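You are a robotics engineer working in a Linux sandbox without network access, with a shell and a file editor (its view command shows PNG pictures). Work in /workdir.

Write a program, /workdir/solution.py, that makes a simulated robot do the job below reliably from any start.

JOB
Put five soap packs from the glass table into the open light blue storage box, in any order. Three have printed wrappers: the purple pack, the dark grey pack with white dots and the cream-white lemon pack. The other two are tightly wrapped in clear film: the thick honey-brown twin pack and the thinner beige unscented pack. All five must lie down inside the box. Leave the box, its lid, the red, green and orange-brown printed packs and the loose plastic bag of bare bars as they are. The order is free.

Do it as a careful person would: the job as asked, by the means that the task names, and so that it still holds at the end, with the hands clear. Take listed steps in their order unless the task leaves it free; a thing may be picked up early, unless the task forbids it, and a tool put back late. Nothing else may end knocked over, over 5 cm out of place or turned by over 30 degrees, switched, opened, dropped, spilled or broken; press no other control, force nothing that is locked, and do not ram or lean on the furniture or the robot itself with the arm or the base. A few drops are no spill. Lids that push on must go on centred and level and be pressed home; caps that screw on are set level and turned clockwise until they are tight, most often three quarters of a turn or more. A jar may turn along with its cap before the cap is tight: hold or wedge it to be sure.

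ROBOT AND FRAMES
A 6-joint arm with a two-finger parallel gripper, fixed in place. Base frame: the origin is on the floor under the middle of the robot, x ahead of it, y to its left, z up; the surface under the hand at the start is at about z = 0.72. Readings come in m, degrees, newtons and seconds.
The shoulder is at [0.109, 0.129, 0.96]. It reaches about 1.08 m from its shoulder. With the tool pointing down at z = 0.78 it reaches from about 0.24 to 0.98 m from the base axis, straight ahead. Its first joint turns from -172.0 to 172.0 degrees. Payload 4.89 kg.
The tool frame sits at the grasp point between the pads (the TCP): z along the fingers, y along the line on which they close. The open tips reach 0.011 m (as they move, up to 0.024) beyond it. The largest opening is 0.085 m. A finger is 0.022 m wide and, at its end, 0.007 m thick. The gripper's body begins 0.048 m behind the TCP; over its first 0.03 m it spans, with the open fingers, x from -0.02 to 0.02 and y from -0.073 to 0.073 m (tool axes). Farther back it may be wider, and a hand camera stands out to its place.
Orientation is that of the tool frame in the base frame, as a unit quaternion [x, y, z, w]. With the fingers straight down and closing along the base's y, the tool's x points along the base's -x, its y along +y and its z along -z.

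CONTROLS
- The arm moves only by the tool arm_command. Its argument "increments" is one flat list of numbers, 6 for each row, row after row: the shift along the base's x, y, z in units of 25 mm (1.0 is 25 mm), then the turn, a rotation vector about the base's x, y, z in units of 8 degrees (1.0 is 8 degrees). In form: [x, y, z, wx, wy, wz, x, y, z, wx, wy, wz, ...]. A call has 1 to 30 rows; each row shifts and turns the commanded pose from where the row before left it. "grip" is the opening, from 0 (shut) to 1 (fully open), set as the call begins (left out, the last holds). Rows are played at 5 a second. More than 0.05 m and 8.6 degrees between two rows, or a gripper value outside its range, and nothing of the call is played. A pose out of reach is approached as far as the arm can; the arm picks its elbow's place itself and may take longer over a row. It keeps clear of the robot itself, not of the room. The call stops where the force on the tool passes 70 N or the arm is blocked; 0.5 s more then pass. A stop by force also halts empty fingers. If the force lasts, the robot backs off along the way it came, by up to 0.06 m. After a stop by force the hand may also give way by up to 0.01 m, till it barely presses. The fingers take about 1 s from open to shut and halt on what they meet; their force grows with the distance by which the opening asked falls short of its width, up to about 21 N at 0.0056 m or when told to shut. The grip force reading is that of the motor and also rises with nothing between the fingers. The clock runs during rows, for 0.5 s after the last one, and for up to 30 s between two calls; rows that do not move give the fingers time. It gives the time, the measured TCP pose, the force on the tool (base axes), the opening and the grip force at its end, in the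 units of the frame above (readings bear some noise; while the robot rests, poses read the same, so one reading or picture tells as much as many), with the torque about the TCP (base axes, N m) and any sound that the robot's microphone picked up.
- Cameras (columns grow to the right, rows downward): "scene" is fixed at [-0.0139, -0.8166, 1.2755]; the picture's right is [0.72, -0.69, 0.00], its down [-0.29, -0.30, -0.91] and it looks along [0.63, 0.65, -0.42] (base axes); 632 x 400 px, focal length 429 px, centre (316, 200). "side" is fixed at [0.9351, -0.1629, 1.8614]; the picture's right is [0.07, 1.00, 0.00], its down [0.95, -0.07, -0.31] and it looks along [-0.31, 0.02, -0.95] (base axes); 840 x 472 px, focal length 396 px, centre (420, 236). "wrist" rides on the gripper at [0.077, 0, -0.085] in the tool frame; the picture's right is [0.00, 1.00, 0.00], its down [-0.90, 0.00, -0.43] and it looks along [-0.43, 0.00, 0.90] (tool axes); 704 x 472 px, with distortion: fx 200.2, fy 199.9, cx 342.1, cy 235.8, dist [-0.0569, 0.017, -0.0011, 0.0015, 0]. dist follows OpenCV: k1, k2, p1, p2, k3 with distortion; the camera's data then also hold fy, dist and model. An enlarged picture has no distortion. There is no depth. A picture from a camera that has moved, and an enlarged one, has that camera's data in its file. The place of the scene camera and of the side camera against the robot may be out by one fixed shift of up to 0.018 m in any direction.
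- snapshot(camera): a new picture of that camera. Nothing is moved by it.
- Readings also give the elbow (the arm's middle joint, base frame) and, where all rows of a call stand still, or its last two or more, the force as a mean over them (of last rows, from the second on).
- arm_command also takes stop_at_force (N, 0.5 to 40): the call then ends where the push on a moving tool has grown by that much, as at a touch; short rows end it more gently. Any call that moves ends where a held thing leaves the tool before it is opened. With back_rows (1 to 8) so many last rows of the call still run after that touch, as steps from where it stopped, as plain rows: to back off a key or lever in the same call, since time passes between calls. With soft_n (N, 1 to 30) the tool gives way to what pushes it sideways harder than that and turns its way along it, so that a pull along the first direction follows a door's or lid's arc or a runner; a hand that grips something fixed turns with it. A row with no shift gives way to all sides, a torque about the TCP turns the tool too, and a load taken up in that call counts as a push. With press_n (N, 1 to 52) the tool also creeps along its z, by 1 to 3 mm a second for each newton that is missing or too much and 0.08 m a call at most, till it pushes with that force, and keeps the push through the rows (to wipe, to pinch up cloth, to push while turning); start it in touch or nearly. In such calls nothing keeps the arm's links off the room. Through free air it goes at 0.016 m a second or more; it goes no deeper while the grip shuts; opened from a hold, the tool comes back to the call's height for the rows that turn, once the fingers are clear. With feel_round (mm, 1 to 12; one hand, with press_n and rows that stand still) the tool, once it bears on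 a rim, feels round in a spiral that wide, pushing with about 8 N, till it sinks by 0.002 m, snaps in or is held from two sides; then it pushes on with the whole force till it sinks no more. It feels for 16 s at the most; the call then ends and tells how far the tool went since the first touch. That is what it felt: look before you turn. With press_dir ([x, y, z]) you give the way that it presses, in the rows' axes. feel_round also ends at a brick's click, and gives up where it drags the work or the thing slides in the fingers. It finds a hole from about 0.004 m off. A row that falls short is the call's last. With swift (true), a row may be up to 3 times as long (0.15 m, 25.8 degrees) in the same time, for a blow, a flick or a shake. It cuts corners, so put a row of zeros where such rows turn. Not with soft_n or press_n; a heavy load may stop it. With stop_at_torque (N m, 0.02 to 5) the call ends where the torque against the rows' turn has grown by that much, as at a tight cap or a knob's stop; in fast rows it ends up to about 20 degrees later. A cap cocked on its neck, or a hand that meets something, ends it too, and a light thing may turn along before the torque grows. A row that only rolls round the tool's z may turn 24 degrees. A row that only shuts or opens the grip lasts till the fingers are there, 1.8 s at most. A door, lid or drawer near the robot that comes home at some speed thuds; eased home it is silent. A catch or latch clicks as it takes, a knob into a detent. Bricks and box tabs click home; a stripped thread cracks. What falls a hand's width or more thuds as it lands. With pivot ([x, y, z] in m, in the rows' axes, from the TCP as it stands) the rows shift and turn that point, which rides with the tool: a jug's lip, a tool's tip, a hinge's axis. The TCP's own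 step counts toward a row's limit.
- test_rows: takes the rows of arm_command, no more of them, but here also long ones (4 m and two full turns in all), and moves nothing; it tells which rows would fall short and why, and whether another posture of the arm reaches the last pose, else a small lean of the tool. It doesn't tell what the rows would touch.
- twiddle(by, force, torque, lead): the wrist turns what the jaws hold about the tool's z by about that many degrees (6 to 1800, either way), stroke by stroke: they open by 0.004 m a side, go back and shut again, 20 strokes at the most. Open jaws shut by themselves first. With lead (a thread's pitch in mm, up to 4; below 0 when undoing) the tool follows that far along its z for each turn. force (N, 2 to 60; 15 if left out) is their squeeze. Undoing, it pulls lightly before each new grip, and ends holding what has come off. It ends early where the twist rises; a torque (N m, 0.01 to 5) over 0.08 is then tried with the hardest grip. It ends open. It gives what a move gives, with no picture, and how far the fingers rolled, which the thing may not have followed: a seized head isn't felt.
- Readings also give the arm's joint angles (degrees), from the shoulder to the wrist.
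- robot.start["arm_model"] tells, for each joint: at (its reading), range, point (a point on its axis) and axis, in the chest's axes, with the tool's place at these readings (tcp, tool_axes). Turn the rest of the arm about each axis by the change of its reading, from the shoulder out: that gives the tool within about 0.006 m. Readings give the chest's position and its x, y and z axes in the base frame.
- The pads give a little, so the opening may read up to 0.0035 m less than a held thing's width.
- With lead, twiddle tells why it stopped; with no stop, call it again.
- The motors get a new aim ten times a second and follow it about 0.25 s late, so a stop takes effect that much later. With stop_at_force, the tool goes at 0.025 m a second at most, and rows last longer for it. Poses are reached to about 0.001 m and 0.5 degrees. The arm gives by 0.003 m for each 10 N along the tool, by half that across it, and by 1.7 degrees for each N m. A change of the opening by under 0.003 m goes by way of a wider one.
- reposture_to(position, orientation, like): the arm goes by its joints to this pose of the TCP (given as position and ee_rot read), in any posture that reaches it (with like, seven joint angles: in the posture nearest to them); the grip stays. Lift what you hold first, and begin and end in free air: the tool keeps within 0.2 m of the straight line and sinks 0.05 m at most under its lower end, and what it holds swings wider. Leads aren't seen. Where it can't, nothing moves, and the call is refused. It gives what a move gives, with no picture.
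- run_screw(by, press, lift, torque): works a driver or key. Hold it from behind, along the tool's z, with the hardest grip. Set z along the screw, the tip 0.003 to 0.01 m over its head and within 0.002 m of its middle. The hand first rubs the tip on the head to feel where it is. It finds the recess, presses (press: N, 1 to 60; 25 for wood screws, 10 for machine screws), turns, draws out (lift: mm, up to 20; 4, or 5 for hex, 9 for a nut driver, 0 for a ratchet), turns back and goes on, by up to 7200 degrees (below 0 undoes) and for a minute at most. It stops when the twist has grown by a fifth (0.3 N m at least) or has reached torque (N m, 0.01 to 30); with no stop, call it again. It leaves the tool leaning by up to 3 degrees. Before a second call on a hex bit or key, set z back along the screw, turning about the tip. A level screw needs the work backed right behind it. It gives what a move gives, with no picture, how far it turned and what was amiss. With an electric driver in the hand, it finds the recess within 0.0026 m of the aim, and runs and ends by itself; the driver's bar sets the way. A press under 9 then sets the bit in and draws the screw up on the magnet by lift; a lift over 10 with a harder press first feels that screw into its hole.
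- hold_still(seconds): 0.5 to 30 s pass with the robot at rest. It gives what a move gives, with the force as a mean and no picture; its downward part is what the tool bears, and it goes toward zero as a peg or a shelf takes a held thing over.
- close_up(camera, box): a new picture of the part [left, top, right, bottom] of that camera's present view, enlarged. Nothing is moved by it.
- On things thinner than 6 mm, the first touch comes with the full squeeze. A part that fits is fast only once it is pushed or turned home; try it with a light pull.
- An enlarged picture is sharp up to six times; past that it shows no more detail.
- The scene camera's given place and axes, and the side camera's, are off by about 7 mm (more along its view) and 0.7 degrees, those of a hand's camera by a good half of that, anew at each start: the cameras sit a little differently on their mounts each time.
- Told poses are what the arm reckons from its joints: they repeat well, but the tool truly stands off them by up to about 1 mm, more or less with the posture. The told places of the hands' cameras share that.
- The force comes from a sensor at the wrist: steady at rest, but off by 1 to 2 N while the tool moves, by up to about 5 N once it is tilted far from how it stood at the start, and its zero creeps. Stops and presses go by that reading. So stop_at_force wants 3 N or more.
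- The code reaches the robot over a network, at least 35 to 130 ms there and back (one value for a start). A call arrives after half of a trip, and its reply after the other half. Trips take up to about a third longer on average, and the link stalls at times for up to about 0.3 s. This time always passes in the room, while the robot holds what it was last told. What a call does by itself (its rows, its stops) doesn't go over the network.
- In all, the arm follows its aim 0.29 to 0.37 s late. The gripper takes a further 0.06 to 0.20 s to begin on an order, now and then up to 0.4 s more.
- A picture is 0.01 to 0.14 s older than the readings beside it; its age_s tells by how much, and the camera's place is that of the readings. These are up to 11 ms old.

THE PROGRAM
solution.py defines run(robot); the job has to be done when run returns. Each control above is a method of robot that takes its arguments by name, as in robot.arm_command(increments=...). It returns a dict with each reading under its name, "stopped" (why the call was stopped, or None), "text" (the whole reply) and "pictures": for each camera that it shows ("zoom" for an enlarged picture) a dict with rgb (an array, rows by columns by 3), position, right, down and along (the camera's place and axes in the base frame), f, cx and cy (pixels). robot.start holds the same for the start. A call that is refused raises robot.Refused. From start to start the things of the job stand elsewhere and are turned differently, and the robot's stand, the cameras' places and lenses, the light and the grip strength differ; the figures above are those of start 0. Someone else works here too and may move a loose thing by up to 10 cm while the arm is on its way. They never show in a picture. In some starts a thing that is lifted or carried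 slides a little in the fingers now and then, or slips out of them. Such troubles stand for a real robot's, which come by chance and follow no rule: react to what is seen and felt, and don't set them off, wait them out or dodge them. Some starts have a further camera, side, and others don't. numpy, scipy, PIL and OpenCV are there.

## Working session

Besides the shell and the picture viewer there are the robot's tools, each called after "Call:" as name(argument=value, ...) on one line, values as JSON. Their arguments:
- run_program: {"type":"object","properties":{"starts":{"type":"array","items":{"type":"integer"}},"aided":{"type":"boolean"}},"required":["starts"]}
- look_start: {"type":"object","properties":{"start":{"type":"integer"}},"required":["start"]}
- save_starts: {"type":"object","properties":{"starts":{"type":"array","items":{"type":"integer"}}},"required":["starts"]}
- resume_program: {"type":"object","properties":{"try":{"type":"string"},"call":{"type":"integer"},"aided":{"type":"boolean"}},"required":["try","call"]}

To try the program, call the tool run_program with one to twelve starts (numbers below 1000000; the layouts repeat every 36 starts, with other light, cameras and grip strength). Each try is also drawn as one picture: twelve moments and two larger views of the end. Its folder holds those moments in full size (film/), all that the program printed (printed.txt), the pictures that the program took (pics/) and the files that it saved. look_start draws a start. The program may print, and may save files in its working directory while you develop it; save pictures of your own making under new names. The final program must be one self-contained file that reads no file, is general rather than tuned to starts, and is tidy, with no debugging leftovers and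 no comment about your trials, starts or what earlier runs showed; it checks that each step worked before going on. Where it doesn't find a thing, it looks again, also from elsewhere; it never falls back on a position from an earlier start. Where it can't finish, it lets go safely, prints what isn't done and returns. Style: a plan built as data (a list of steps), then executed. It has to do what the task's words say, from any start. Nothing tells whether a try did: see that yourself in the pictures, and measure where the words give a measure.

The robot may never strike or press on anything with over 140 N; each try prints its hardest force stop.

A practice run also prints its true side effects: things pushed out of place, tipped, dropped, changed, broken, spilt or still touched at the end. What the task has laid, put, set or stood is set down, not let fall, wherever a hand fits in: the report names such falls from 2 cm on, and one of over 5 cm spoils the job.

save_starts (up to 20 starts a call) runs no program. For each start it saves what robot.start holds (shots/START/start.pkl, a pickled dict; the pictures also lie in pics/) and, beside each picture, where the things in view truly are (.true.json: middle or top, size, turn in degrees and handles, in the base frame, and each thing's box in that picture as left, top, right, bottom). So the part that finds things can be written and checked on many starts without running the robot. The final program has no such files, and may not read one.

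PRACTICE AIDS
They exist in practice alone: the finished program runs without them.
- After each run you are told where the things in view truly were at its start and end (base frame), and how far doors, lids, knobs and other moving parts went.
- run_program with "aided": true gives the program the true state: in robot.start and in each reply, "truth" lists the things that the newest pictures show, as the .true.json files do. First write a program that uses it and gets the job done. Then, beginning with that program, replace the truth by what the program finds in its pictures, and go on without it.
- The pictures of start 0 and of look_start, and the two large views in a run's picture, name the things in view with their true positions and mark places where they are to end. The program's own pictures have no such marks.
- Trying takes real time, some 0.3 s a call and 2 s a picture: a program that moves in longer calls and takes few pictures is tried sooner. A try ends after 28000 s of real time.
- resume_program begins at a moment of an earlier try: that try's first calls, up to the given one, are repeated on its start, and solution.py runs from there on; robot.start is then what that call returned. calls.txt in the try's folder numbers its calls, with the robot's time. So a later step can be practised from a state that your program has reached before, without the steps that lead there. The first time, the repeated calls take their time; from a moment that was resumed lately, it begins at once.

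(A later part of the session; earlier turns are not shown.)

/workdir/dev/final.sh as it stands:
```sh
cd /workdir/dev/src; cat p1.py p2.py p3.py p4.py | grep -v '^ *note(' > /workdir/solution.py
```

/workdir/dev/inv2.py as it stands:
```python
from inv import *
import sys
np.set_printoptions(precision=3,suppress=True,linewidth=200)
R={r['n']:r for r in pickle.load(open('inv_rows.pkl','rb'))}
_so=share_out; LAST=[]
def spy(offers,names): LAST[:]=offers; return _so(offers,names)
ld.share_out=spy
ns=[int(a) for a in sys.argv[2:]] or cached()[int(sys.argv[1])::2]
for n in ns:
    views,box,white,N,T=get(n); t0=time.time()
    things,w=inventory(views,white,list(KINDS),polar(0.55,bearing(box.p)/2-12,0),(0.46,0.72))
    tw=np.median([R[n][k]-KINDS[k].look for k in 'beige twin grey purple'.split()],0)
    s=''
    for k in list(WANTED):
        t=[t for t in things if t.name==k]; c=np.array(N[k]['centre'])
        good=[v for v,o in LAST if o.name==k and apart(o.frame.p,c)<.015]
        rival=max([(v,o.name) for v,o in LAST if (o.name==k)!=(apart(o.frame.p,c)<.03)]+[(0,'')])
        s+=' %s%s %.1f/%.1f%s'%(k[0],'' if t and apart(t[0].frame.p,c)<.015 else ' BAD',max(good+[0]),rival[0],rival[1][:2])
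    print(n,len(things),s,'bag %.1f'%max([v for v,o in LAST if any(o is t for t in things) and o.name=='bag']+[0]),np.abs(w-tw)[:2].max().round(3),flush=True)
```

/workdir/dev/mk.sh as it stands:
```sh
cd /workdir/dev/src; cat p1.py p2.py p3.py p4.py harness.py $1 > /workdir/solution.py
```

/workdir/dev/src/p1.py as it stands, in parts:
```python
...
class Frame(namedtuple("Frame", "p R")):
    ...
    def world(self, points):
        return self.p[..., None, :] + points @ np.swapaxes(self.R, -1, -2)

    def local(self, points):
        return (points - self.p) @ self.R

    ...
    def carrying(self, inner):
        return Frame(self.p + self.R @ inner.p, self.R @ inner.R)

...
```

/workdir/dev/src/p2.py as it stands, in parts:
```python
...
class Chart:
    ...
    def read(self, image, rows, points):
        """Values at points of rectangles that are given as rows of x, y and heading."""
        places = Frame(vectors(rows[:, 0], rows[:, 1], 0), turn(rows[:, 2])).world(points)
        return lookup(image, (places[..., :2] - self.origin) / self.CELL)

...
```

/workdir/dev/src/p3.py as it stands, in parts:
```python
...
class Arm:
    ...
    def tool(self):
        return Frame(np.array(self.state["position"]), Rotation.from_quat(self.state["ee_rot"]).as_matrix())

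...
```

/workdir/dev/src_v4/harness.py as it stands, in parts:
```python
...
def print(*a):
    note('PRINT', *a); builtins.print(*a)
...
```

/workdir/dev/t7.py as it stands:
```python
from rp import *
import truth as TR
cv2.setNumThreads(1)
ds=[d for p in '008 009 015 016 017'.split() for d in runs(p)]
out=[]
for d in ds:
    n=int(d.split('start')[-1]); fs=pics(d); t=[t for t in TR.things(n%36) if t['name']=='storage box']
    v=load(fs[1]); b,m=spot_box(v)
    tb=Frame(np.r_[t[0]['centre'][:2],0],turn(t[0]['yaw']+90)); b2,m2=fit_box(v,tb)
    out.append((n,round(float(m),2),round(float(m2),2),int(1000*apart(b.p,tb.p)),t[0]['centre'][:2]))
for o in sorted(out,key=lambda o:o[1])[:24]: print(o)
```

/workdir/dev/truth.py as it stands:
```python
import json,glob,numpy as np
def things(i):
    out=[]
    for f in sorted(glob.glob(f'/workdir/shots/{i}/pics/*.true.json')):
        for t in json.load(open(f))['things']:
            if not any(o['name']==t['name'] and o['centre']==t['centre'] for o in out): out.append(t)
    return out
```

```bash
cd /workdir/dev; cat > t11.py <<'E'
import sys,time
np_=None
def env(d):
    g={}; exec(''.join(open(f'/workdir/dev/{d}/p{i}.py').read() for i in (1,2,3,4)),g); return g
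import numpy as np
for order in (['lemon','beige','twin','grey','purple'],['beige','twin','grey','purple','lemon'],['lemon','twin','grey','purple','beige'],['lemon','beige','grey','purple','twin'],['lemon','beige','twin','purple','grey']):
  for bp,az in (((.903,-.18),25),((1.003,-.23),25)):
    for d in ('src_v4','src'):
        g=env(d); box=g['Frame'](np.r_[bp,0],g['turn'](az)); B=lambda y:box.world(np.array([[0,y,0]]))[0]
        box=g['Frame'](np.r_[bp,0],g['turn'](az+g['wrap'](0)))
        C=[g['lying']('red',B(y),az,g['FLOOR']) for y in (-.0705,.0705)]; s=''
        for n in order:
            pl={l:g['plan_place'](g['usual_hold'](n,l),g['WANTED'][n],box,C,[]) for l in (4,8,12,16)}
            l=max(pl,key=lambda l:pl[l].rating-abs(l-10)/1e4); p=pl[l]; f=p.tool.carrying(g['usual_hold'](n,l).pack.frame)
            C.append(g['lying'](n,f.p,az,p.level)); s+=' %s y%+.3f z%.3f r%.2f'%(n[:2],box.local(f.p)[1],p.level,p.rating)
        print(d[-2:],bp[0],s)
E
python3 t11.py
```

```text
v4 0.903  le y-0.000 z0.723 r-0.01 be y-0.030 z0.758 r-0.04 tw y+0.056 z0.758 r-0.04 gr y-0.030 z0.792 r-0.07 pu y+0.058 z0.820 r-0.10
rc 0.903  le y-0.000 z0.723 r-0.01 be y-0.030 z0.758 r-0.04 tw y+0.056 z0.758 r-0.04 gr y-0.030 z0.792 r-0.07 pu y+0.058 z0.820 r-0.10
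v4 1.003  le y-0.001 z0.723 r-0.02 be y-0.030 z0.758 r-0.04 tw y+0.055 z0.758 r-0.04 gr y-0.030 z0.792 r-0.07 pu y+0.058 z0.820 r-0.10
rc 1.003  le y-0.001 z0.723 r-0.02 be y-0.030 z0.758 r-0.04 tw y+0.055 z0.758 r-0.04 gr y-0.030 z0.792 r-0.07 pu y+0.058 z0.820 r-0.10
v4 0.903  be y-0.051 z0.758 r-0.05 tw y+0.060 z0.758 r-0.04 gr y-0.037 z0.792 r-0.07 pu y+0.058 z0.820 r-0.10 le y-0.031 z0.824 r-0.11
rc 0.903  be y-0.051 z0.758 r-0.05 tw y+0.060 z0.758 r-0.04 gr y-0.059 z0.792 r-0.08 pu y+0.059 z0.820 r-0.10 le y-0.055 z0.824 r-0.12
v4 1.003  be y-0.055 z0.758 r-0.06 tw y+0.060 z0.758 r-0.04 gr y-0.037 z0.792 r-0.08 pu y+0.058 z0.820 r-0.10 le y-0.031 z0.824 r-0.12
rc 1.003  be y-0.055 z0.758 r-0.06 tw y+0.060 z0.758 r-0.04 gr y-0.049 z0.792 r-0.09 pu y+0.059 z0.820 r-0.10 le y-0.049 z0.824 r-0.13
v4 0.903  le y-0.000 z0.723 r-0.01 tw y+0.055 z0.758 r-0.04 gr y-0.042 z0.758 r-0.04 pu y+0.058 z0.820 r-0.10 be y-0.035 z0.790 r-0.07
rc 0.903  le y-0.000 z0.723 r-0.01 tw y+0.055 z0.758 r-0.04 gr y-0.042 z0.758 r-0.04 pu y+0.058 z0.820 r-0.10 be y-0.035 z0.790 r-0.07
v4 1.003  le y-0.001 z0.723 r-0.02 tw y+0.055 z0.758 r-0.04 gr y-0.057 z0.758 r-0.06 pu y+0.058 z0.820 r-0.10 be y-0.059 z0.790 r-0.09
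rc 1.003  le y-0.001 z0.723 r-0.02 tw y+0.055 z0.758 r-0.04 gr y-0.057 z0.758 r-0.06 pu y+0.058 z0.820 r-0.10 be y-0.059 z0.790 r-0.09
v4 0.903  le y-0.000 z0.723 r-0.01 be y-0.030 z0.758 r-0.04 gr y-0.030 z0.792 r-0.07 pu y+0.058 z0.758 r-0.06 tw y+0.059 z0.787 r-0.06
rc 0.903  le y-0.000 z0.723 r-0.01 be y-0.030 z0.758 r-0.04 gr y-0.030 z0.792 r-0.07 pu y+0.058 z0.758 r-0.06 tw y+0.059 z0.787 r-0.06
v4 1.003  le y-0.001 z0.723 r-0.02 be y-0.030 z0.758 r-0.04 gr y+0.054 z0.758 r-0.07 pu y+0.056 z0.790 r-0.07 tw y-0.021 z0.792 r-0.10
rc 1.003  le y-0.001 z0.723 r-0.02 be y-0.030 z0.758 r-0.04 gr y+0.054 z0.758 r-0.07 pu y+0.058 z0.790 r-0.07 tw y-0.020 z0.792 r-0.10
v4 0.903  le y-0.000 z0.723 r-0.01 be y-0.030 z0.758 r-0.04 tw y+0.056 z0.758 r-0.04 pu y+0.058 z0.820 r-0.10 gr y-0.039 z0.792 r-0.07
rc 0.903  le y-0.000 z0.723 r-0.01 be y-0.030 z0.758 r-0.04 tw y+0.056 z0.758 r-0.04 pu y+0.058 z0.820 r-0.10 gr y-0.039 z0.792 r-0.07
v4 1.003  le y-0.001 z0.723 r-0.02 be y-0.030 z0.758 r-0.04 tw y+0.055 z0.758 r-0.04 pu y+0.058 z0.820 r-0.10 gr y-0.041 z0.792 r-0.08
rc 1.003  le y-0.001 z0.723 r-0.02 be y-0.030 z0.758 r-0.04 tw y+0.055 z0.758 r-0.04 pu y+0.058 z0.820 r-0.10 gr y-0.041 z0.792 r-0.08
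```

```bash
cd /workdir/dev; export OMP_NUM_THREADS=1; (python3 inv2.py 0 > i0.txt & python3 inv2.py 1 > i1.txt; wait); cat i0.txt i1.txt | wc -l; grep -h BAD i0.txt i1.txt; cat i0.txt i1.txt | python3 -c "
import sys,re,numpy as np
L=[l for l in sys.stdin]
for l in L:
    v=re.findall(r' ([lbtgp]) ([\d.]+)/([\d.]+)',l)
    if l.split()[1]!='11' or any(float(a)-float(b)<2.5 or float(a)<6.5 for _,a,b in v) or float(l.split()[-2])<3: print(l,end='')
"
```

```text
71
150 11  l 9.2/9.6le b 10.3/5.9ba t 10.7/1.6be g 10.7/1.8gr p 11.8/0.0 bag 6.7 0.017
2018 11  l 8.1/5.7ba b 10.0/2.4be t 9.3/0.0 g 9.6/4.9gr p 11.5/0.0 bag 3.6 0.009
118 11  l 9.0/6.8ba b 11.6/3.3be t 11.3/0.0 g 9.7/2.9gr p 11.8/0.0 bag 6.1 0.011
```

```bash
cd /workdir/dev; export OMP_NUM_THREADS=1; python3 t7.py | head -6; sh final.sh; awk 'length>120' ../solution.py; python3 -m pyflakes ../solution.py 2>&1 | head; python3 -c "import ast;ast.parse(open('/workdir/solution.py').read())"; md5sum ../solution.py
```

```text
(172, 0.42, 0.42, 8, [1.003, -0.23])
(2018, 0.43, 0.43, 6, [0.953, -0.23])
(2023, 0.43, 0.43, 6, [1.003, -0.18])
(116, 0.46, 0.46, 7, [0.953, -0.18])
(129, 0.46, 0.46, 1, [0.953, -0.18])
(50033, 0.46, 0.46, 6, [1.003, -0.23])
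python3.13: No module named pyflakes
7a960a5e52f9dfe4cc0f5d8b41fba76d  ../solution.py
```

Call:
save_starts(starts=[70000,70001,70002,70003,70004,70005,70006,70007,70008,70009,70010,70011,70012,70013,70014,70015,70016,70017,70018,70019])

```text
shots/70000: start.pkl, pics/000_scene.true.json, pics/000_wrist.true.json, pics/000_side.true.json
shots/70001: start.pkl, pics/000_scene.true.json, pics/000_wrist.true.json, pics/000_side.true.json
shots/70002: start.pkl, pics/000_scene.true.json, pics/000_wrist.true.json, pics/000_side.true.json
shots/70003: start.pkl, pics/000_scene.true.json, pics/000_wrist.true.json, pics/000_side.true.json
shots/70004: start.pkl, pics/000_scene.true.json, pics/000_wrist.true.json, pics/000_side.true.json
shots/70005: start.pkl, pics/000_scene.true.json, pics/000_wrist.true.json, pics/000_side.true.json
shots/70006: start.pkl, pics/000_scene.true.json, pics/000_wrist.true.json, pics/000_side.true.json
shots/70007: start.pkl, pics/000_scene.true.json, pics/000_wrist.true.json, pics/000_side.true.json
shots/70008: start.pkl, pics/000_scene.true.json, pics/000_wrist.true.json, pics/000_side.true.json
shots/70009: start.pkl, pics/000_scene.true.json, pics/000_wrist.true.json, pics/000_side.true.json
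shots/70010: start.pkl, pics/000_scene.true.json, pics/000_wrist.true.json, pics/000_side.true.json
shots/70011: start.pkl, pics/000_scene.true.json, pics/000_wrist.true.json, pics/000_side.true.json
shots/70012: start.pkl, pics/000_scene.true.json, pics/000_wrist.true.json, pics/000_side.true.json
shots/70013: start.pkl, pics/000_scene.true.json, pics/000_wrist.true.json, pics/000_side.true.json
shots/70014: start.pkl, pics/000_scene.true.json, pics/000_wrist.true.json, pics/000_side.true.json
shots/70015: start.pkl, pics/000_scene.true.json, pics/000_wrist.true.json, pics/000_side.true.json
shots/70016: start.pkl, pics/000_scene.true.json, pics/000_wrist.true.json, pics/000_side.true.json
shots/70017: start.pkl, pics/000_scene.true.json, pics/000_wrist.true.json, pics/000_side.true.json
shots/70018: start.pkl, pics/000_scene.true.json, pics/000_wrist.true.json, pics/000_side.true.json
shots/70019: start.pkl, pics/000_scene.true.json, pics/000_wrist.true.json, pics/000_side.true.json
```

Call:
save_starts(starts=[70020,70021,70022,70023,70024,70025,70026,70027,70028,70029,70030,70031,70032,70033,70034,70035,70036,70037,70038,70039])

```text
shots/70020: start.pkl, pics/000_scene.true.json, pics/000_wrist.true.json, pics/000_side.true.json
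shots/70021: start.pkl, pics/000_scene.true.json, pics/000_wrist.true.json, pics/000_side.true.json
shots/70022: start.pkl, pics/000_scene.true.json, pics/000_wrist.true.json, pics/000_side.true.json
shots/70023: start.pkl, pics/000_scene.true.json, pics/000_wrist.true.json, pics/000_side.true.json
shots/70024: start.pkl, pics/000_scene.true.json, pics/000_wrist.true.json, pics/000_side.true.json
shots/70025: start.pkl, pics/000_scene.true.json, pics/000_wrist.true.json, pics/000_side.true.json
shots/70026: start.pkl, pics/000_scene.true.json, pics/000_wrist.true.json, pics/000_side.true.json
shots/70027: start.pkl, pics/000_scene.true.json, pics/000_wrist.true.json, pics/000_side.true.json
shots/70028: start.pkl, pics/000_scene.true.json, pics/000_wrist.true.json, pics/000_side.true.json
shots/70029: start.pkl, pics/000_scene.true.json, pics/000_wrist.true.json, pics/000_side.true.json
shots/70030: start.pkl, pics/000_scene.true.json, pics/000_wrist.true.json, pics/000_side.true.json
shots/70031: start.pkl, pics/000_scene.true.json, pics/000_wrist.true.json, pics/000_side.true.json
shots/70032: start.pkl, pics/000_scene.true.json, pics/000_wrist.true.json, pics/000_side.true.json
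shots/70033: start.pkl, pics/000_scene.true.json, pics/000_wrist.true.json, pics/000_side.true.json
shots/70034: start.pkl, pics/000_scene.true.json, pics/000_wrist.true.json, pics/000_side.true.json
shots/70035: start.pkl, pics/000_scene.true.json, pics/000_wrist.true.json, pics/000_side.true.json
shots/70036: start.pkl, pics/000_scene.true.json, pics/000_wrist.true.json, pics/000_side.true.json
shots/70037: start.pkl, pics/000_scene.true.json, pics/000_wrist.true.json, pics/000_side.true.json
shots/70038: start.pkl, pics/000_scene.true.json, pics/000_wrist.true.json, pics/000_side.true.json
shots/70039: start.pkl, pics/000_scene.true.json, pics/000_wrist.true.json, pics/000_side.true.json
```

Call:
save_starts(starts=[70040,70041,70042,70043,70044,70045,70046,70047,70048,70049,70050,70051,70052,70053,70054,70055,70056,70057,70058,70059])

```text
shots/70040: start.pkl, pics/000_scene.true.json, pics/000_wrist.true.json, pics/000_side.true.json
shots/70041: start.pkl, pics/000_scene.true.json, pics/000_wrist.true.json, pics/000_side.true.json
shots/70042: start.pkl, pics/000_scene.true.json, pics/000_wrist.true.json, pics/000_side.true.json
shots/70043: start.pkl, pics/000_scene.true.json, pics/000_wrist.true.json, pics/000_side.true.json
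shots/70044: start.pkl, pics/000_scene.true.json, pics/000_wrist.true.json, pics/000_side.true.json
shots/70045: start.pkl, pics/000_scene.true.json, pics/000_wrist.true.json, pics/000_side.true.json
shots/70046: start.pkl, pics/000_scene.true.json, pics/000_wrist.true.json, pics/000_side.true.json
shots/70047: start.pkl, pics/000_scene.true.json, pics/000_wrist.true.json, pics/000_side.true.json
shots/70048: start.pkl, pics/000_scene.true.json, pics/000_wrist.true.json, pics/000_side.true.json
shots/70049: start.pkl, pics/000_scene.true.json, pics/000_wrist.true.json, pics/000_side.true.json
shots/70050: start.pkl, pics/000_scene.true.json, pics/000_wrist.true.json, pics/000_side.true.json
shots/70051: start.pkl, pics/000_scene.true.json, pics/000_wrist.true.json, pics/000_side.true.json
shots/70052: start.pkl, pics/000_scene.true.json, pics/000_wrist.true.json, pics/000_side.true.json
shots/70053: start.pkl, pics/000_scene.true.json, pics/000_wrist.true.json, pics/000_side.true.json
shots/70054: start.pkl, pics/000_scene.true.json, pics/000_wrist.true.json, pics/000_side.true.json
shots/70055: start.pkl, pics/000_scene.true.json, pics/000_wrist.true.json, pics/000_side.true.json
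shots/70056: start.pkl, pics/000_scene.true.json, pics/000_wrist.true.json, pics/000_side.true.json
shots/70057: start.pkl, pics/000_scene.true.json, pics/000_wrist.true.json, pics/000_side.true.json
shots/70058: start.pkl, pics/000_scene.true.json, pics/000_wrist.true.json, pics/000_side.true.json
shots/70059: start.pkl, pics/000_scene.true.json, pics/000_wrist.true.json, pics/000_side.true.json
```

Call:
save_starts(starts=[70060,70061,70062,70063,70064,70065,70066,70067,70068,70069,70070,70071,70072,70073,70074,70075,70076,70077,70078,70079])

```text
shots/70060: start.pkl, pics/000_scene.true.json, pics/000_wrist.true.json, pics/000_side.true.json
shots/70061: start.pkl, pics/000_scene.true.json, pics/000_wrist.true.json, pics/000_side.true.json
shots/70062: start.pkl, pics/000_scene.true.json, pics/000_wrist.true.json, pics/000_side.true.json
shots/70063: start.pkl, pics/000_scene.true.json, pics/000_wrist.true.json, pics/000_side.true.json
shots/70064: start.pkl, pics/000_scene.true.json, pics/000_wrist.true.json, pics/000_side.true.json
shots/70065: start.pkl, pics/000_scene.true.json, pics/000_wrist.true.json, pics/000_side.true.json
shots/70066: start.pkl, pics/000_scene.true.json, pics/000_wrist.true.json, pics/000_side.true.json
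shots/70067: start.pkl, pics/000_scene.true.json, pics/000_wrist.true.json, pics/000_side.true.json
shots/70068: start.pkl, pics/000_scene.true.json, pics/000_wrist.true.json, pics/000_side.true.json
shots/70069: start.pkl, pics/000_scene.true.json, pics/000_wrist.true.json, pics/000_side.true.json
shots/70070: start.pkl, pics/000_scene.true.json, pics/000_wrist.true.json, pics/000_side.true.json
shots/70071: start.pkl, pics/000_scene.true.json, pics/000_wrist.true.json, pics/000_side.true.json
shots/70072: start.pkl, pics/000_scene.true.json, pics/000_wrist.true.json, pics/000_side.true.json
shots/70073: start.pkl, pics/000_scene.true.json, pics/000_wrist.true.json, pics/000_side.true.json
shots/70074: start.pkl, pics/000_scene.true.json, pics/000_wrist.true.json, pics/000_side.true.json
shots/70075: start.pkl, pics/000_scene.true.json, pics/000_wrist.true.json, pics/000_side.true.json
shots/70076: start.pkl, pics/000_scene.true.json, pics/000_wrist.true.json, pics/000_side.true.json
shots/70077: start.pkl, pics/000_scene.true.json, pics/000_wrist.true.json, pics/000_side.true.json
shots/70078: start.pkl, pics/000_scene.true.json, pics/000_wrist.true.json, pics/000_side.true.json
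shots/70079: start.pkl, pics/000_scene.true.json, pics/000_wrist.true.json, pics/000_side.true.json
```

Call:
save_starts(starts=[70080,70081,70082,70083,70084,70085,70086,70087,70088,70089,70090,70091,70092,70093,70094,70095,70096,70097,70098,70099])

```text
shots/70080: start.pkl, pics/000_scene.true.json, pics/000_wrist.true.json, pics/000_side.true.json
shots/70081: start.pkl, pics/000_scene.true.json, pics/000_wrist.true.json, pics/000_side.true.json
shots/70082: start.pkl, pics/000_scene.true.json, pics/000_wrist.true.json, pics/000_side.true.json
shots/70083: start.pkl, pics/000_scene.true.json, pics/000_wrist.true.json, pics/000_side.true.json
shots/70084: start.pkl, pics/000_scene.true.json, pics/000_wrist.true.json, pics/000_side.true.json
shots/70085: start.pkl, pics/000_scene.true.json, pics/000_wrist.true.json, pics/000_side.true.json
shots/70086: start.pkl, pics/000_scene.true.json, pics/000_wrist.true.json, pics/000_side.true.json
shots/70087: start.pkl, pics/000_scene.true.json, pics/000_wrist.true.json, pics/000_side.true.json
shots/70088: start.pkl, pics/000_scene.true.json, pics/000_wrist.true.json, pics/000_side.true.json
shots/70089: start.pkl, pics/000_scene.true.json, pics/000_wrist.true.json, pics/000_side.true.json
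shots/70090: start.pkl, pics/000_scene.true.json, pics/000_wrist.true.json, pics/000_side.true.json
shots/70091: start.pkl, pics/000_scene.true.json, pics/000_wrist.true.json, pics/000_side.true.json
shots/70092: start.pkl, pics/000_scene.true.json, pics/000_wrist.true.json, pics/000_side.true.json
shots/70093: start.pkl, pics/000_scene.true.json, pics/000_wrist.true.json, pics/000_side.true.json
shots/70094: start.pkl, pics/000_scene.true.json, pics/000_wrist.true.json, pics/000_side.true.json
shots/70095: start.pkl, pics/000_scene.true.json, pics/000_wrist.true.json, pics/000_side.true.json
shots/70096: start.pkl, pics/000_scene.true.json, pics/000_wrist.true.json, pics/000_side.true.json
shots/70097: start.pkl, pics/000_scene.true.json, pics/000_wrist.true.json, pics/000_side.true.json
shots/70098: start.pkl, pics/000_scene.true.json, pics/000_wrist.true.json, pics/000_side.true.json
shots/70099: start.pkl, pics/000_scene.true.json, pics/000_wrist.true.json, pics/000_side.true.json
```

```bash
cd /workdir; python3 - <<'E'
import cv2,numpy as np,glob
X=[]
for n in list(range(70000,70100)):
    im=cv2.imread(f'shots/{n}/pics/000_wrist.png').astype(np.float32); g=im.mean(2)
    m=np.log(im.reshape(-1,3).mean(0)+4); noise=np.median(np.abs(g-cv2.medianBlur(g,3)))/np.median(g); 
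    X.append((n,m.mean(),m[2]-m[1],m[0]-m[1],np.abs(g-cv2.GaussianBlur(g,(0,0),1)).mean()/g.mean()))
X=np.array(X); np.set_printoptions(precision=3,suppress=True)
for c,nm in ((1,'bright'),(2,'R/G'),(3,'B/G'),(4,'detail')):
    o=np.argsort(X[:,c]); print(nm,[(int(X[i,0]),round(float(X[i,c]),3)) for i in list(o[:4])+list(o[-6:])])
E
```

```text
bright [(70020, 4.162), (70075, 4.242), (70083, 4.272), (70042, 4.313), (70053, 4.773), (70054, 4.774), (70057, 4.798), (70064, 4.836), (70055, 4.844), (70077, 4.885)]
R/G [(70006, -0.145), (70039, -0.097), (70041, -0.095), (70080, -0.091), (70081, 0.031), (70030, 0.037), (70067, 0.058), (70087, 0.068), (70060, 0.093), (70076, 0.102)]
B/G [(70060, -0.086), (70069, -0.073), (70087, -0.031), (70063, -0.012), (70078, 0.119), (70055, 0.121), (70038, 0.123), (70066, 0.128), (70006, 0.13), (70079, 0.135)]
detail [(70032, 0.011), (70084, 0.011), (70038, 0.011), (70065, 0.012), (70086, 0.024), (70033, 0.024), (70053, 0.025), (70026, 0.025), (70029, 0.026), (70036, 0.026)]
```

```bash
cd /workdir; md5sum solution.py; grep -c "off_colour" dev/src/p4.py; cp -r dev/src dev/src_v5; sh dev/mk.sh; python3 -c "import ast;ast.parse(open('solution.py').read())"; wc -l solution.py
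```

```text
7a960a5e52f9dfe4cc0f5d8b41fba76d  solution.py
3
1408 solution.py
```

Call:
run_program(starts=[50037,150,111,70077,70055,70064,70020,70075,70006,70060,70076,70032])

```text
start 50037: the program ran to its end; ended at 265 s after 143 calls; force stops 0; side effects: none; picture: runs/023_start50037/film.png
truly, at the start (base frame, m): twin soap pack middle [0.637, -0.401, 0.751], turned -124.0 degrees; storage box middle [0.953, -0.23, 0.795], turned -65.0 degrees; soap pack middle [0.815, 0.083, 0.735], turned -143.0 degrees; soap pack middle [0.455, -0.195, 0.736], turned -122.0 degrees; soap pack middle [0.633, -0.267, 0.737], turned 91.0 degrees; soap pack middle [0.533, -0.412, 0.735], turned 90.0 degrees
truly, at the end (base frame, m): twin soap pack middle [0.926, -0.175, 0.789], turned -155.0 degrees; storage box middle [0.953, -0.23, 0.795], turned -65.0 degrees; soap pack middle [0.951, -0.23, 0.738], turned -155.0 degrees; soap pack middle [0.966, -0.257, 0.806], turned -155.0 degrees; soap pack middle [0.964, -0.258, 0.773], turned 25.0 degrees; soap pack middle [0.926, -0.177, 0.834], turned 26.0 degrees; blue box left latch middle [0.887, -0.089, 0.831], turned to 168.0 degrees (shut 0.0, open 168.0); soap pack middle [0.698, -0.188, 0.737], turned -66.0 degrees; soap pack middle [0.779, -0.133, 0.742], turned -77.0 degrees; soap pack middle [0.726, -0.305, 0.735], turned -86.0 degrees; soap pack middle [0.795, -0.275, 0.737], turned -89.0 degrees; soap pack middle [0.923, -0.164, 0.74], turned 24.0 degrees
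truly, parts that move: blue box left latch turns from 0 (shut) to 168 (open) degrees: 168 at the start, 168 to 168 on the way, 168 at the end; blue box right latch turns from 0 (shut) to 168 (open) degrees: 168 at the start, 168 to 168 on the way, 168 at the end; lid carry handle turns from 0 (shut) to 90 (open) degrees: -0 at the start, -0 to -0 on the way, -0 at the end
All five packs lie in the box.

start 150: the program ran to its end; ended at 585 s after 270 calls; force stops 0; side effects: soap clear on the floor; soap clear was dropped, not set down; soap pack was let fall 66 cm into its place; picture: runs/023_start150/film.png
truly, at the start (base frame, m): twin soap pack middle [0.572, -0.451, 0.751], turned 104.0 degrees; storage box middle [0.903, -0.23, 0.795], turned -65.0 degrees; soap pack middle [0.467, -0.204, 0.735], turned 73.0 degrees; soap pack middle [0.315, -0.161, 0.736], turned 29.0 degrees; soap pack middle [0.583, -0.268, 0.737], turned 91.0 degrees; soap pack middle [0.332, -0.343, 0.734], turned -136.0 degrees
truly, at the end (base frame, m): twin soap pack middle [0.889, -0.207, 0.787], turned 25.0 degrees; storage box middle [0.903, -0.23, 0.795], turned -65.0 degrees; soap pack middle [0.902, -0.229, 0.738], turned 25.0 degrees; soap pack middle [0.931, -0.294, 0.774], turned -154.0 degrees; soap pack middle [0.153, -0.479, 0.017], turned -32.0 degrees; soap pack middle [0.922, -0.275, 0.804], turned -155.0 degrees; blue box left latch middle [0.837, -0.089, 0.831], turned to 168.0 degrees (shut 0.0, open 168.0); soap pack middle [0.648, -0.188, 0.737], turned -66.0 degrees; soap pack middle [0.729, -0.134, 0.742], turned -77.0 degrees; soap pack middle [0.676, -0.305, 0.735], turned -86.0 degrees; soap pack middle [0.745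, -0.275, 0.737], turned -89.0 degrees; soap pack middle [0.871, -0.161, 0.74], turned 24.0 degrees; soap pack middle [0.755, -0.405, 0.74], turned -100.0 degrees
truly, parts that move: blue box left latch turns from 0 (shut) to 168 (open) degrees: 168 at the start, 168 to 168 on the way, 168 at the end; blue box right latch turns from 0 (shut) to 168 (open) degrees: 168 at the start, 168 to 168 on the way, 168 at the end; lid carry handle turns from 0 (shut) to 90 (open) degrees: -0 at the start, -0 to -0 on the way, -0 at the end
Trouble: the lemon pack slipped out of the fingers.
Trouble: the box is not where it was.
Trouble: the fingertips did not meet the beige pack.
Trouble: the fingertips did not meet the beige pack.
Trouble: the fingertips did not meet the beige pack.
Trouble: the grey pack slipped out of the fingers.
Trouble: the grey pack slipped out of the fingers.
Trouble: the grey pack slipped out of the fingers.
Trouble: the twin pack is no longer where it was measured.
All five packs lie in the box.

start 111: the program ran to its end; ended at 292 s after 147 calls; force stops 0; side effects: none; picture: runs/023_start111/film.png
truly, at the start (base frame, m): twin soap pack middle [0.692, -0.537, 0.751], turned -97.0 degrees; storage box middle [1.003, -0.18, 0.795], turned -65.0 degrees; soap pack middle [0.826, 0.091, 0.735], turned 115.0 degrees; soap pack middle [0.635, -0.058, 0.736], turned 79.0 degrees; soap pack middle [0.683, -0.217, 0.737], turned 91.0 degrees; soap pack middle [0.527, -0.586, 0.734], turned 87.0 degrees
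truly, at the end (base frame, m): twin soap pack middle [0.976, -0.127, 0.789], turned -155.0 degrees; storage box middle [1.003, -0.18, 0.795], turned -65.0 degrees; soap pack middle [1.0, -0.18, 0.738], turned 25.0 degrees; soap pack middle [1.014, -0.209, 0.807], turned 25.0 degrees; soap pack middle [1.015, -0.206, 0.773], turned 26.0 degrees; soap pack middle [0.978, -0.129, 0.834], turned 24.0 degrees; soap pack middle [0.748, -0.138, 0.737], turned -66.0 degrees; blue box left latch middle [0.937, -0.039, 0.831], turned to 168.0 degrees (shut 0.0, open 168.0); soap pack middle [0.829, -0.083, 0.742], turned -77.0 degrees; soap pack middle [0.776, -0.255, 0.735], turned -86.0 degrees; soap pack middle [0.845, -0.225, 0.737], turned -89.0 degrees
truly, parts that move: blue box right latch turns from 0 (shut) to 168 (open) degrees: 168 at the start, 168 to 168 on the way, 168 at the end; blue box left latch turns from 0 (shut) to 168 (open) degrees: 168 at the start, 168 to 168 on the way, 168 at the end; lid carry handle turns from 0 (shut) to 90 (open) degrees: -0 at the start, -0 to -0 on the way, -0 at the end
All five packs lie in the box.

start 70077: the program ran to its end; ended at 279 s after 139 calls; force stops 0; side effects: none; picture: runs/023_start70077/film.png
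truly, at the start (base frame, m): twin soap pack middle [0.487, -0.52, 0.751], turned 94.0 degrees; storage box middle [0.953, -0.18, 0.795], turned -65.0 degrees; soap pack middle [0.637, 0.115, 0.735], turned 71.0 degrees; soap pack middle [0.408, -0.149, 0.736], turned -104.0 degrees; soap pack middle [0.633, -0.217, 0.737], turned 91.0 degrees; soap pack middle [0.468, -0.361, 0.734], turned -18.0 degrees
truly, at the end (base frame, m): twin soap pack middle [0.926, -0.123, 0.789], turned 27.0 degrees; storage box middle [0.953, -0.18, 0.795], turned -65.0 degrees; soap pack middle [0.952, -0.18, 0.738], turned 25.0 degrees; soap pack middle [0.967, -0.206, 0.806], turned -155.0 degrees; soap pack middle [0.966, -0.206, 0.773], turned 25.0 degrees; soap pack middle [0.928, -0.125, 0.834], turned 25.0 degrees; blue box left latch middle [0.887, -0.039, 0.831], turned to 168.0 degrees (shut 0.0, open 168.0); soap pack middle [0.698, -0.138, 0.737], turned -66.0 degrees; soap pack middle [0.779, -0.083, 0.742], turned -77.0 degrees; soap pack middle [0.726, -0.255, 0.735], turned -86.0 degrees; soap pack middle [0.795, -0.225, 0.737], turned -89.0 degrees; soap pack middle [0.921, -0.11, 0.74], turned 24.0 degrees
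truly, parts that move: blue box left latch turns from 0 (shut) to 168 (open) degrees: 168 at the start, 168 to 168 on the way, 168 at the end; blue box right latch turns from 0 (shut) to 168 (open) degrees: 168 at the start, 168 to 168 on the way, 168 at the end; lid carry handle turns from 0 (shut) to 90 (open) degrees: -0 at the start, -0 to -0 on the way, -0 at the end
All five packs lie in the box.

start 70055: the program ran to its end; ended at 318 s after 170 calls; force stops 0; side effects: none; picture: runs/023_start70055/film.png
truly, at the start (base frame, m): twin soap pack middle [0.532, -0.401, 0.751], turned 37.0 degrees; storage box middle [1.003, -0.18, 0.795], turned -65.0 degrees; soap pack middle [0.78, 0.159, 0.735], turned -19.0 degrees; soap pack middle [0.564, 0.008, 0.736], turned -101.0 degrees; soap pack middle [0.683, -0.217, 0.737], turned 91.0 degrees; soap pack middle [0.671, -0.608, 0.734], turned -18.0 degrees
truly, at the end (base frame, m): twin soap pack middle [0.978, -0.126, 0.789], turned 25.0 degrees; storage box middle [1.003, -0.18, 0.795], turned -65.0 degrees; soap pack middle [1.004, -0.179, 0.738], turned -155.0 degrees; soap pack middle [1.016, -0.207, 0.806], turned -155.0 degrees; soap pack middle [1.015, -0.207, 0.773], turned 25.0 degrees; soap pack middle [0.979, -0.127, 0.834], turned 25.0 degrees; soap pack middle [0.748, -0.138, 0.737], turned -66.0 degrees; blue box left latch middle [0.937, -0.039, 0.831], turned to 168.0 degrees (shut 0.0, open 168.0); soap pack middle [0.829, -0.083, 0.742], turned -77.0 degrees; soap pack middle [0.776, -0.255, 0.735], turned -86.0 degrees; soap pack middle [0.845, -0.225, 0.737], turned -89.0 degrees
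truly, parts that move: blue box left latch turns from 0 (shut) to 168 (open) degrees: 168 at the start, 168 to 168 on the way, 168 at the end; blue box right latch turns from 0 (shut) to 168 (open) degrees: 168 at the start, 168 to 168 on the way, 168 at the end; lid carry handle turns from 0 (shut) to 90 (open) degrees: -0 at the start, -0 to -0 on the way, -0 at the end
Trouble: the beige pack is no longer where it was measured.
Trouble: the beige pack slipped out of the fingers.
All five packs lie in the box.

start 70064: the program ran to its end; ended at 802 s after 403 calls; force stops 0; side effects: none; picture: runs/023_start70064/film.png
truly, at the start (base frame, m): twin soap pack middle [0.649, -0.391, 0.751], turned -10.0 degrees; storage box middle [0.953, -0.18, 0.795], turned -65.0 degrees; soap pack middle [0.44, -0.031, 0.735], turned 12.0 degrees; soap pack middle [0.373, -0.241, 0.736], turned -56.0 degrees; soap pack middle [0.613, -0.267, 0.737], turned 175.0 degrees; soap pack middle [0.382, -0.501, 0.734], turned -145.0 degrees
truly, at the end (base frame, m): twin soap pack middle [0.927, -0.128, 0.818], turned 25.0 degrees; storage box middle [0.953, -0.18, 0.795], turned -65.0 degrees; soap pack middle [0.954, -0.18, 0.738], turned 25.0 degrees; soap pack middle [0.967, -0.208, 0.806], turned -155.0 degrees; soap pack middle [0.966, -0.209, 0.773], turned 25.0 degrees; soap pack middle [0.929, -0.128, 0.772], turned -155.0 degrees; soap pack middle [0.698, -0.138, 0.737], turned -66.0 degrees; blue box left latch middle [0.887, -0.039, 0.831], turned to 168.0 degrees (shut 0.0, open 168.0); soap pack middle [0.779, -0.084, 0.742], turned -77.0 degrees; soap pack middle [0.726, -0.255, 0.735], turned -86.0 degrees; soap pack middle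 [0.795, -0.225, 0.737], turned -89.0 degrees; soap pack middle [0.922, -0.113, 0.74], turned 25.0 degrees; soap pack middle [0.805, -0.355, 0.74], turned -100.0 degrees
truly, parts that move: blue box left latch turns from 0 (shut) to 168 (open) degrees: 168 at the start, 168 to 168 on the way, 168 at the end; lid carry handle turns from 0 (shut) to 90 (open) degrees: -0 at the start, -0 to -0 on the way, -0 at the end
Trouble: the beige pack is no longer where it was measured.
Trouble: the box is not where it was.
Trouble: the box is not where it was.
Trouble: the box is not where it was.
Trouble: the box is not where it was.
Trouble: the box is not where it was.
Trouble: the box is not where it was.
Trouble: the box is not where it was.
Trouble: the box is not where it was.
Trouble: the box is not where it was.
Trouble: the box is not where it was.
Step stow failed: the twin pack could not be laid in the box.
Trouble: the box is not where it was.
Trouble: the box is not where it was.
All five packs lie in the box.

start 70020: the program ran to its end; ended at 277 s after 141 calls; force stops 0; side effects: none; picture: runs/023_start70020/film.png
truly, at the start (base frame, m): twin soap pack middle [0.579, -0.454, 0.751], turned 91.0 degrees; storage box middle [0.903, -0.18, 0.795], turned -65.0 degrees; soap pack middle [0.644, 0.168, 0.735], turned 111.0 degrees; soap pack middle [0.346, -0.076, 0.736], turned 68.0 degrees; soap pack middle [0.553, -0.28, 0.737], turned -21.0 degrees; soap pack middle [0.409, -0.456, 0.734], turned -169.0 degrees; soap pack middle [0.648, -0.138, 0.737], turned -66.0 degrees
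truly, at the end (base frame, m): twin soap pack middle [0.875, -0.125, 0.789], turned 25.0 degrees; storage box middle [0.903, -0.18, 0.795], turned -65.0 degrees; soap pack middle [0.901, -0.18, 0.738], turned 25.0 degrees; soap pack middle [0.914, -0.207, 0.806], turned -155.0 degrees; soap pack middle [0.916, -0.206, 0.773], turned 25.0 degrees; soap pack middle [0.878, -0.125, 0.834], turned -155.0 degrees; blue box left latch middle [0.837, -0.039, 0.831], turned to 168.0 degrees (shut 0.0, open 168.0); soap pack middle [0.729, -0.084, 0.742], turned -77.0 degrees; soap pack middle [0.648, -0.138, 0.737], turned -66.0 degrees; soap pack middle [0.745, -0.225, 0.737], turned -89.0 degrees; soap pack middle [0.676, -0.255, 0.735], turned -86.0 degrees; soap pack middle [0.872, -0.113, 0.74], turned 24.0 degrees
truly, parts that move: blue box left latch turns from 0 (shut) to 168 (open) degrees: 168 at the start, 168 to 168 on the way, 168 at the end; blue box right latch turns from 0 (shut) to 168 (open) degrees: 168 at the start, 168 to 168 on the way, 168 at the end; lid carry handle turns from 0 (shut) to 90 (open) degrees: -0 at the start, -0 to -0 on the way, -0 at the end
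All five packs lie in the box.

start 70075: the program ran to its end; ended at 279 s after 140 calls; force stops 0; side effects: none; picture: runs/023_start70075/film.png
truly, at the start (base frame, m): twin soap pack middle [0.655, -0.396, 0.751], turned -36.0 degrees; storage box middle [0.953, -0.18, 0.795], turned -65.0 degrees; soap pack middle [0.678, 0.182, 0.735], turned -79.0 degrees; soap pack middle [0.504, -0.294, 0.736], turned 171.0 degrees; soap pack middle [0.479, -0.119, 0.737], turned 106.0 degrees; soap pack middle [0.376, -0.484, 0.734], turned 45.0 degrees
truly, at the end (base frame, m): twin soap pack middle [0.926, -0.125, 0.789], turned -155.0 degrees; storage box middle [0.953, -0.18, 0.795], turned -65.0 degrees; soap pack middle [0.952, -0.179, 0.738], turned -155.0 degrees; soap pack middle [0.965, -0.206, 0.806], turned -155.0 degrees; soap pack middle [0.963, -0.207, 0.773], turned 25.0 degrees; soap pack middle [0.927, -0.126, 0.834], turned 25.0 degrees; blue box left latch middle [0.887, -0.039, 0.831], turned to 168.0 degrees (shut 0.0, open 168.0); soap pack middle [0.698, -0.138, 0.737], turned -66.0 degrees; soap pack middle [0.779, -0.084, 0.742], turned -77.0 degrees; soap pack middle [0.726, -0.255, 0.735], turned -86.0 degrees; soap pack middle [0.795, -0.225, 0.737], turned -89.0 degrees; soap pack middle [0.922, -0.112, 0.74], turned 25.0 degrees
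truly, parts that move: blue box left latch turns from 0 (shut) to 168 (open) degrees: 168 at the start, 168 to 168 on the way, 168 at the end; lid carry handle turns from 0 (shut) to 90 (open) degrees: -0 at the start, -0 to -0 on the way, -0 at the end; blue box right latch turns from 0 (shut) to 168 (open) degrees: 168 at the start, 168 to 168 on the way, 168 at the end
All five packs lie in the box.

start 70006: the program ran to its end; ended at 339 s after 178 calls; force stops 0; side effects: none; picture: runs/023_start70006/film.png
truly, at the start (base frame, m): twin soap pack middle [0.674, -0.568, 0.751], turned -104.0 degrees; storage box middle [1.003, -0.23, 0.795], turned -65.0 degrees; soap pack middle [0.767, 0.04, 0.735], turned 123.0 degrees; soap pack middle [0.535, -0.036, 0.736], turned 133.0 degrees; soap pack middle [0.492, -0.26, 0.737], turned 112.0 degrees; soap pack middle [0.561, -0.548, 0.734], turned -101.0 degrees
truly, at the end (base frame, m): twin soap pack middle [0.978, -0.179, 0.789], turned -155.0 degrees; storage box middle [1.003, -0.23, 0.795], turned -65.0 degrees; soap pack middle [1.003, -0.23, 0.738], turned 25.0 degrees; soap pack middle [1.014, -0.257, 0.807], turned 25.0 degrees; soap pack middle [1.017, -0.258, 0.774], turned 25.0 degrees; soap pack middle [0.978, -0.177, 0.834], turned -155.0 degrees; soap pack middle [0.748, -0.188, 0.737], turned -66.0 degrees; blue box left latch middle [0.937, -0.089, 0.831], turned to 168.0 degrees (shut 0.0, open 168.0); soap pack middle [0.829, -0.133, 0.742], turned -77.0 degrees; soap pack middle [0.776, -0.305, 0.735], turned -86.0 degrees; soap pack middle [0.845, -0.275, 0.737], turned -89.0 degrees
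truly, parts that move: blue box left latch turns from 0 (shut) to 168 (open) degrees: 168 at the start, 168 to 168 on the way, 168 at the end; lid carry handle turns from 0 (shut) to 90 (open) degrees: -0 at the start, -0 to -0 on the way, -0 at the end; blue box right latch turns from 0 (shut) to 168 (open) degrees: 168 at the start, 168 to 168 on the way, 168 at the end
Trouble: the beige pack slipped out of the fingers.
Trouble: the beige pack slipped out of the fingers.
All five packs lie in the box.

start 70060: the program ran to its end; ended at 398 s after 202 calls; force stops 0; side effects: none; picture: runs/023_start70060/film.png
truly, at the start (base frame, m): twin soap pack middle [0.391, -0.258, 0.751], turned 135.0 degrees; storage box middle [0.865, -0.554, 0.795], turned -110.0 degrees; soap pack middle [0.721, -0.012, 0.735], turned -177.0 degrees; soap pack middle [0.499, -0.016, 0.736], turned 34.0 degrees; soap pack middle [0.612, -0.354, 0.737], turned 46.0 degrees; soap pack middle [0.309, -0.367, 0.734], turned 61.0 degrees
truly, at the end (base frame, m): twin soap pack middle [0.884, -0.501, 0.789], turned 160.0 degrees; storage box middle [0.865, -0.554, 0.795], turned -110.0 degrees; soap pack middle [0.865, -0.558, 0.738], turned 161.0 degrees; soap pack middle [0.855, -0.582, 0.807], turned -20.0 degrees; soap pack middle [0.855, -0.583, 0.773], turned -20.0 degrees; soap pack middle [0.883, -0.499, 0.834], turned -20.0 degrees; soap pack middle [0.714, -0.343, 0.737], turned -111.0 degrees; soap pack middle [0.652, -0.446, 0.735], turned -131.0 degrees; soap pack middle [0.81, -0.363, 0.742], turned -122.0 degrees; soap pack middle [0.721, -0.474, 0.737], turned -134.0 degrees; blue box left latch middle [0.918, -0.407, 0.831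], turned to 168.0 degrees (shut 0.0, open 168.0)
truly, parts that move: blue box left latch turns from 0 (shut) to 168 (open) degrees: 168 at the start, 168 to 168 on the way, 168 at the end; lid carry handle turns from 0 (shut) to 90 (open) degrees: -0 at the start, -0 to -0 on the way, -0 at the end; blue box right latch turns from 0 (shut) to 168 (open) degrees: 168 at the start, 168 to 168 on the way, 168 at the end
Trouble: the lemon pack slipped out of the fingers.
Trouble: the grey pack is no longer where it was measured.
Trouble: the grey pack slipped out of the fingers.
Trouble: the purple pack slipped out of the fingers.
All five packs lie in the box.

start 70076: the program ran to its end; ended at 300 s after 143 calls; force stops 0; side effects: none; picture: runs/023_start70076/film.png
truly, at the start (base frame, m): twin soap pack middle [0.627, -0.433, 0.751], turned -161.0 degrees; storage box middle [0.903, -0.23, 0.795], turned -65.0 degrees; soap pack middle [0.373, 0.032, 0.735], turned -121.0 degrees; soap pack middle [0.326, -0.225, 0.736], turned 52.0 degrees; soap pack middle [0.583, -0.268, 0.737], turned 91.0 degrees; soap pack middle [0.314, -0.583, 0.734], turned 98.0 degrees; blue box left latch middle [0.837, -0.089, 0.831], turned to 168.0 degrees (shut 0.0, open 168.0)
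truly, at the end (base frame, m): twin soap pack middle [0.877, -0.175, 0.789], turned -155.0 degrees; storage box middle [0.903, -0.23, 0.795], turned -65.0 degrees; soap pack middle [0.902, -0.229, 0.738], turned 25.0 degrees; soap pack middle [0.916, -0.258, 0.807], turned 25.0 degrees; soap pack middle [0.915, -0.258, 0.773], turned 25.0 degrees; soap pack middle [0.877, -0.177, 0.834], turned 25.0 degrees; blue box left latch middle [0.837, -0.089, 0.831], turned to 168.0 degrees (shut 0.0, open 168.0); soap pack middle [0.729, -0.134, 0.742], turned -77.0 degrees; soap pack middle [0.648, -0.188, 0.737], turned -66.0 degrees; soap pack middle [0.745, -0.275, 0.737], turned -89.0 degrees; soap pack middle [0.676, -0.305, 0.735], turned -86.0 degrees; soap pack middle [0.871, -0.162, 0.74], turned 24.0 degrees
truly, parts that move: blue box left latch turns from 0 (shut) to 168 (open) degrees: 168 at the start, 168 to 168 on the way, 168 at the end; blue box right latch turns from 0 (shut) to 168 (open) degrees: 168 at the start, 168 to 168 on the way, 168 at the end; lid carry handle turns from 0 (shut) to 90 (open) degrees: -0 at the start, -0 to -0 on the way, -0 at the end
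All five packs lie in the box.

start 70032: the program ran to its end; ended at 283 s after 139 calls; force stops 0; side effects: none; picture: runs/023_start70032/film.png
truly, at the start (base frame, m): twin soap pack middle [0.618, -0.414, 0.751], turned 5.0 degrees; storage box middle [0.903, -0.23, 0.795], turned -65.0 degrees; soap pack middle [0.757, 0.155, 0.735], turned -75.0 degrees; soap pack middle [0.439, -0.065, 0.736], turned -34.0 degrees; soap pack middle [0.343, -0.234, 0.737], turned -27.0 degrees; soap pack middle [0.476, -0.636, 0.735], turned -97.0 degrees
truly, at the end (base frame, m): twin soap pack middle [0.876, -0.173, 0.789], turned 25.0 degrees; storage box middle [0.903, -0.23, 0.795], turned -65.0 degrees; soap pack middle [0.901, -0.229, 0.738], turned -155.0 degrees; soap pack middle [0.916, -0.257, 0.806], turned -155.0 degrees; soap pack middle [0.915, -0.257, 0.773], turned 25.0 degrees; soap pack middle [0.876, -0.176, 0.834], turned -155.0 degrees; blue box left latch middle [0.837, -0.089, 0.831], turned to 168.0 degrees (shut 0.0, open 168.0); soap pack middle [0.729, -0.134, 0.742], turned -77.0 degrees; soap pack middle [0.648, -0.188, 0.737], turned -66.0 degrees; soap pack middle [0.745, -0.275, 0.737], turned -89.0 degrees; soap pack middle [0.676, -0.305, 0.735], turned -86.0 degrees; soap pack middle [0.871, -0.16, 0.74], turned 24.0 degrees
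truly, parts that move: blue box left latch turns from 0 (shut) to 168 (open) degrees: 168 at the start, 168 to 168 on the way, 168 at the end; lid carry handle turns from 0 (shut) to 90 (open) degrees: -0 at the start, -0 to -0 on the way, -0 at the end; blue box right latch turns from 0 (shut) to 168 (open) degrees: 168 at the start, 168 to 168 on the way, 168 at the end
All five packs lie in the box.
```

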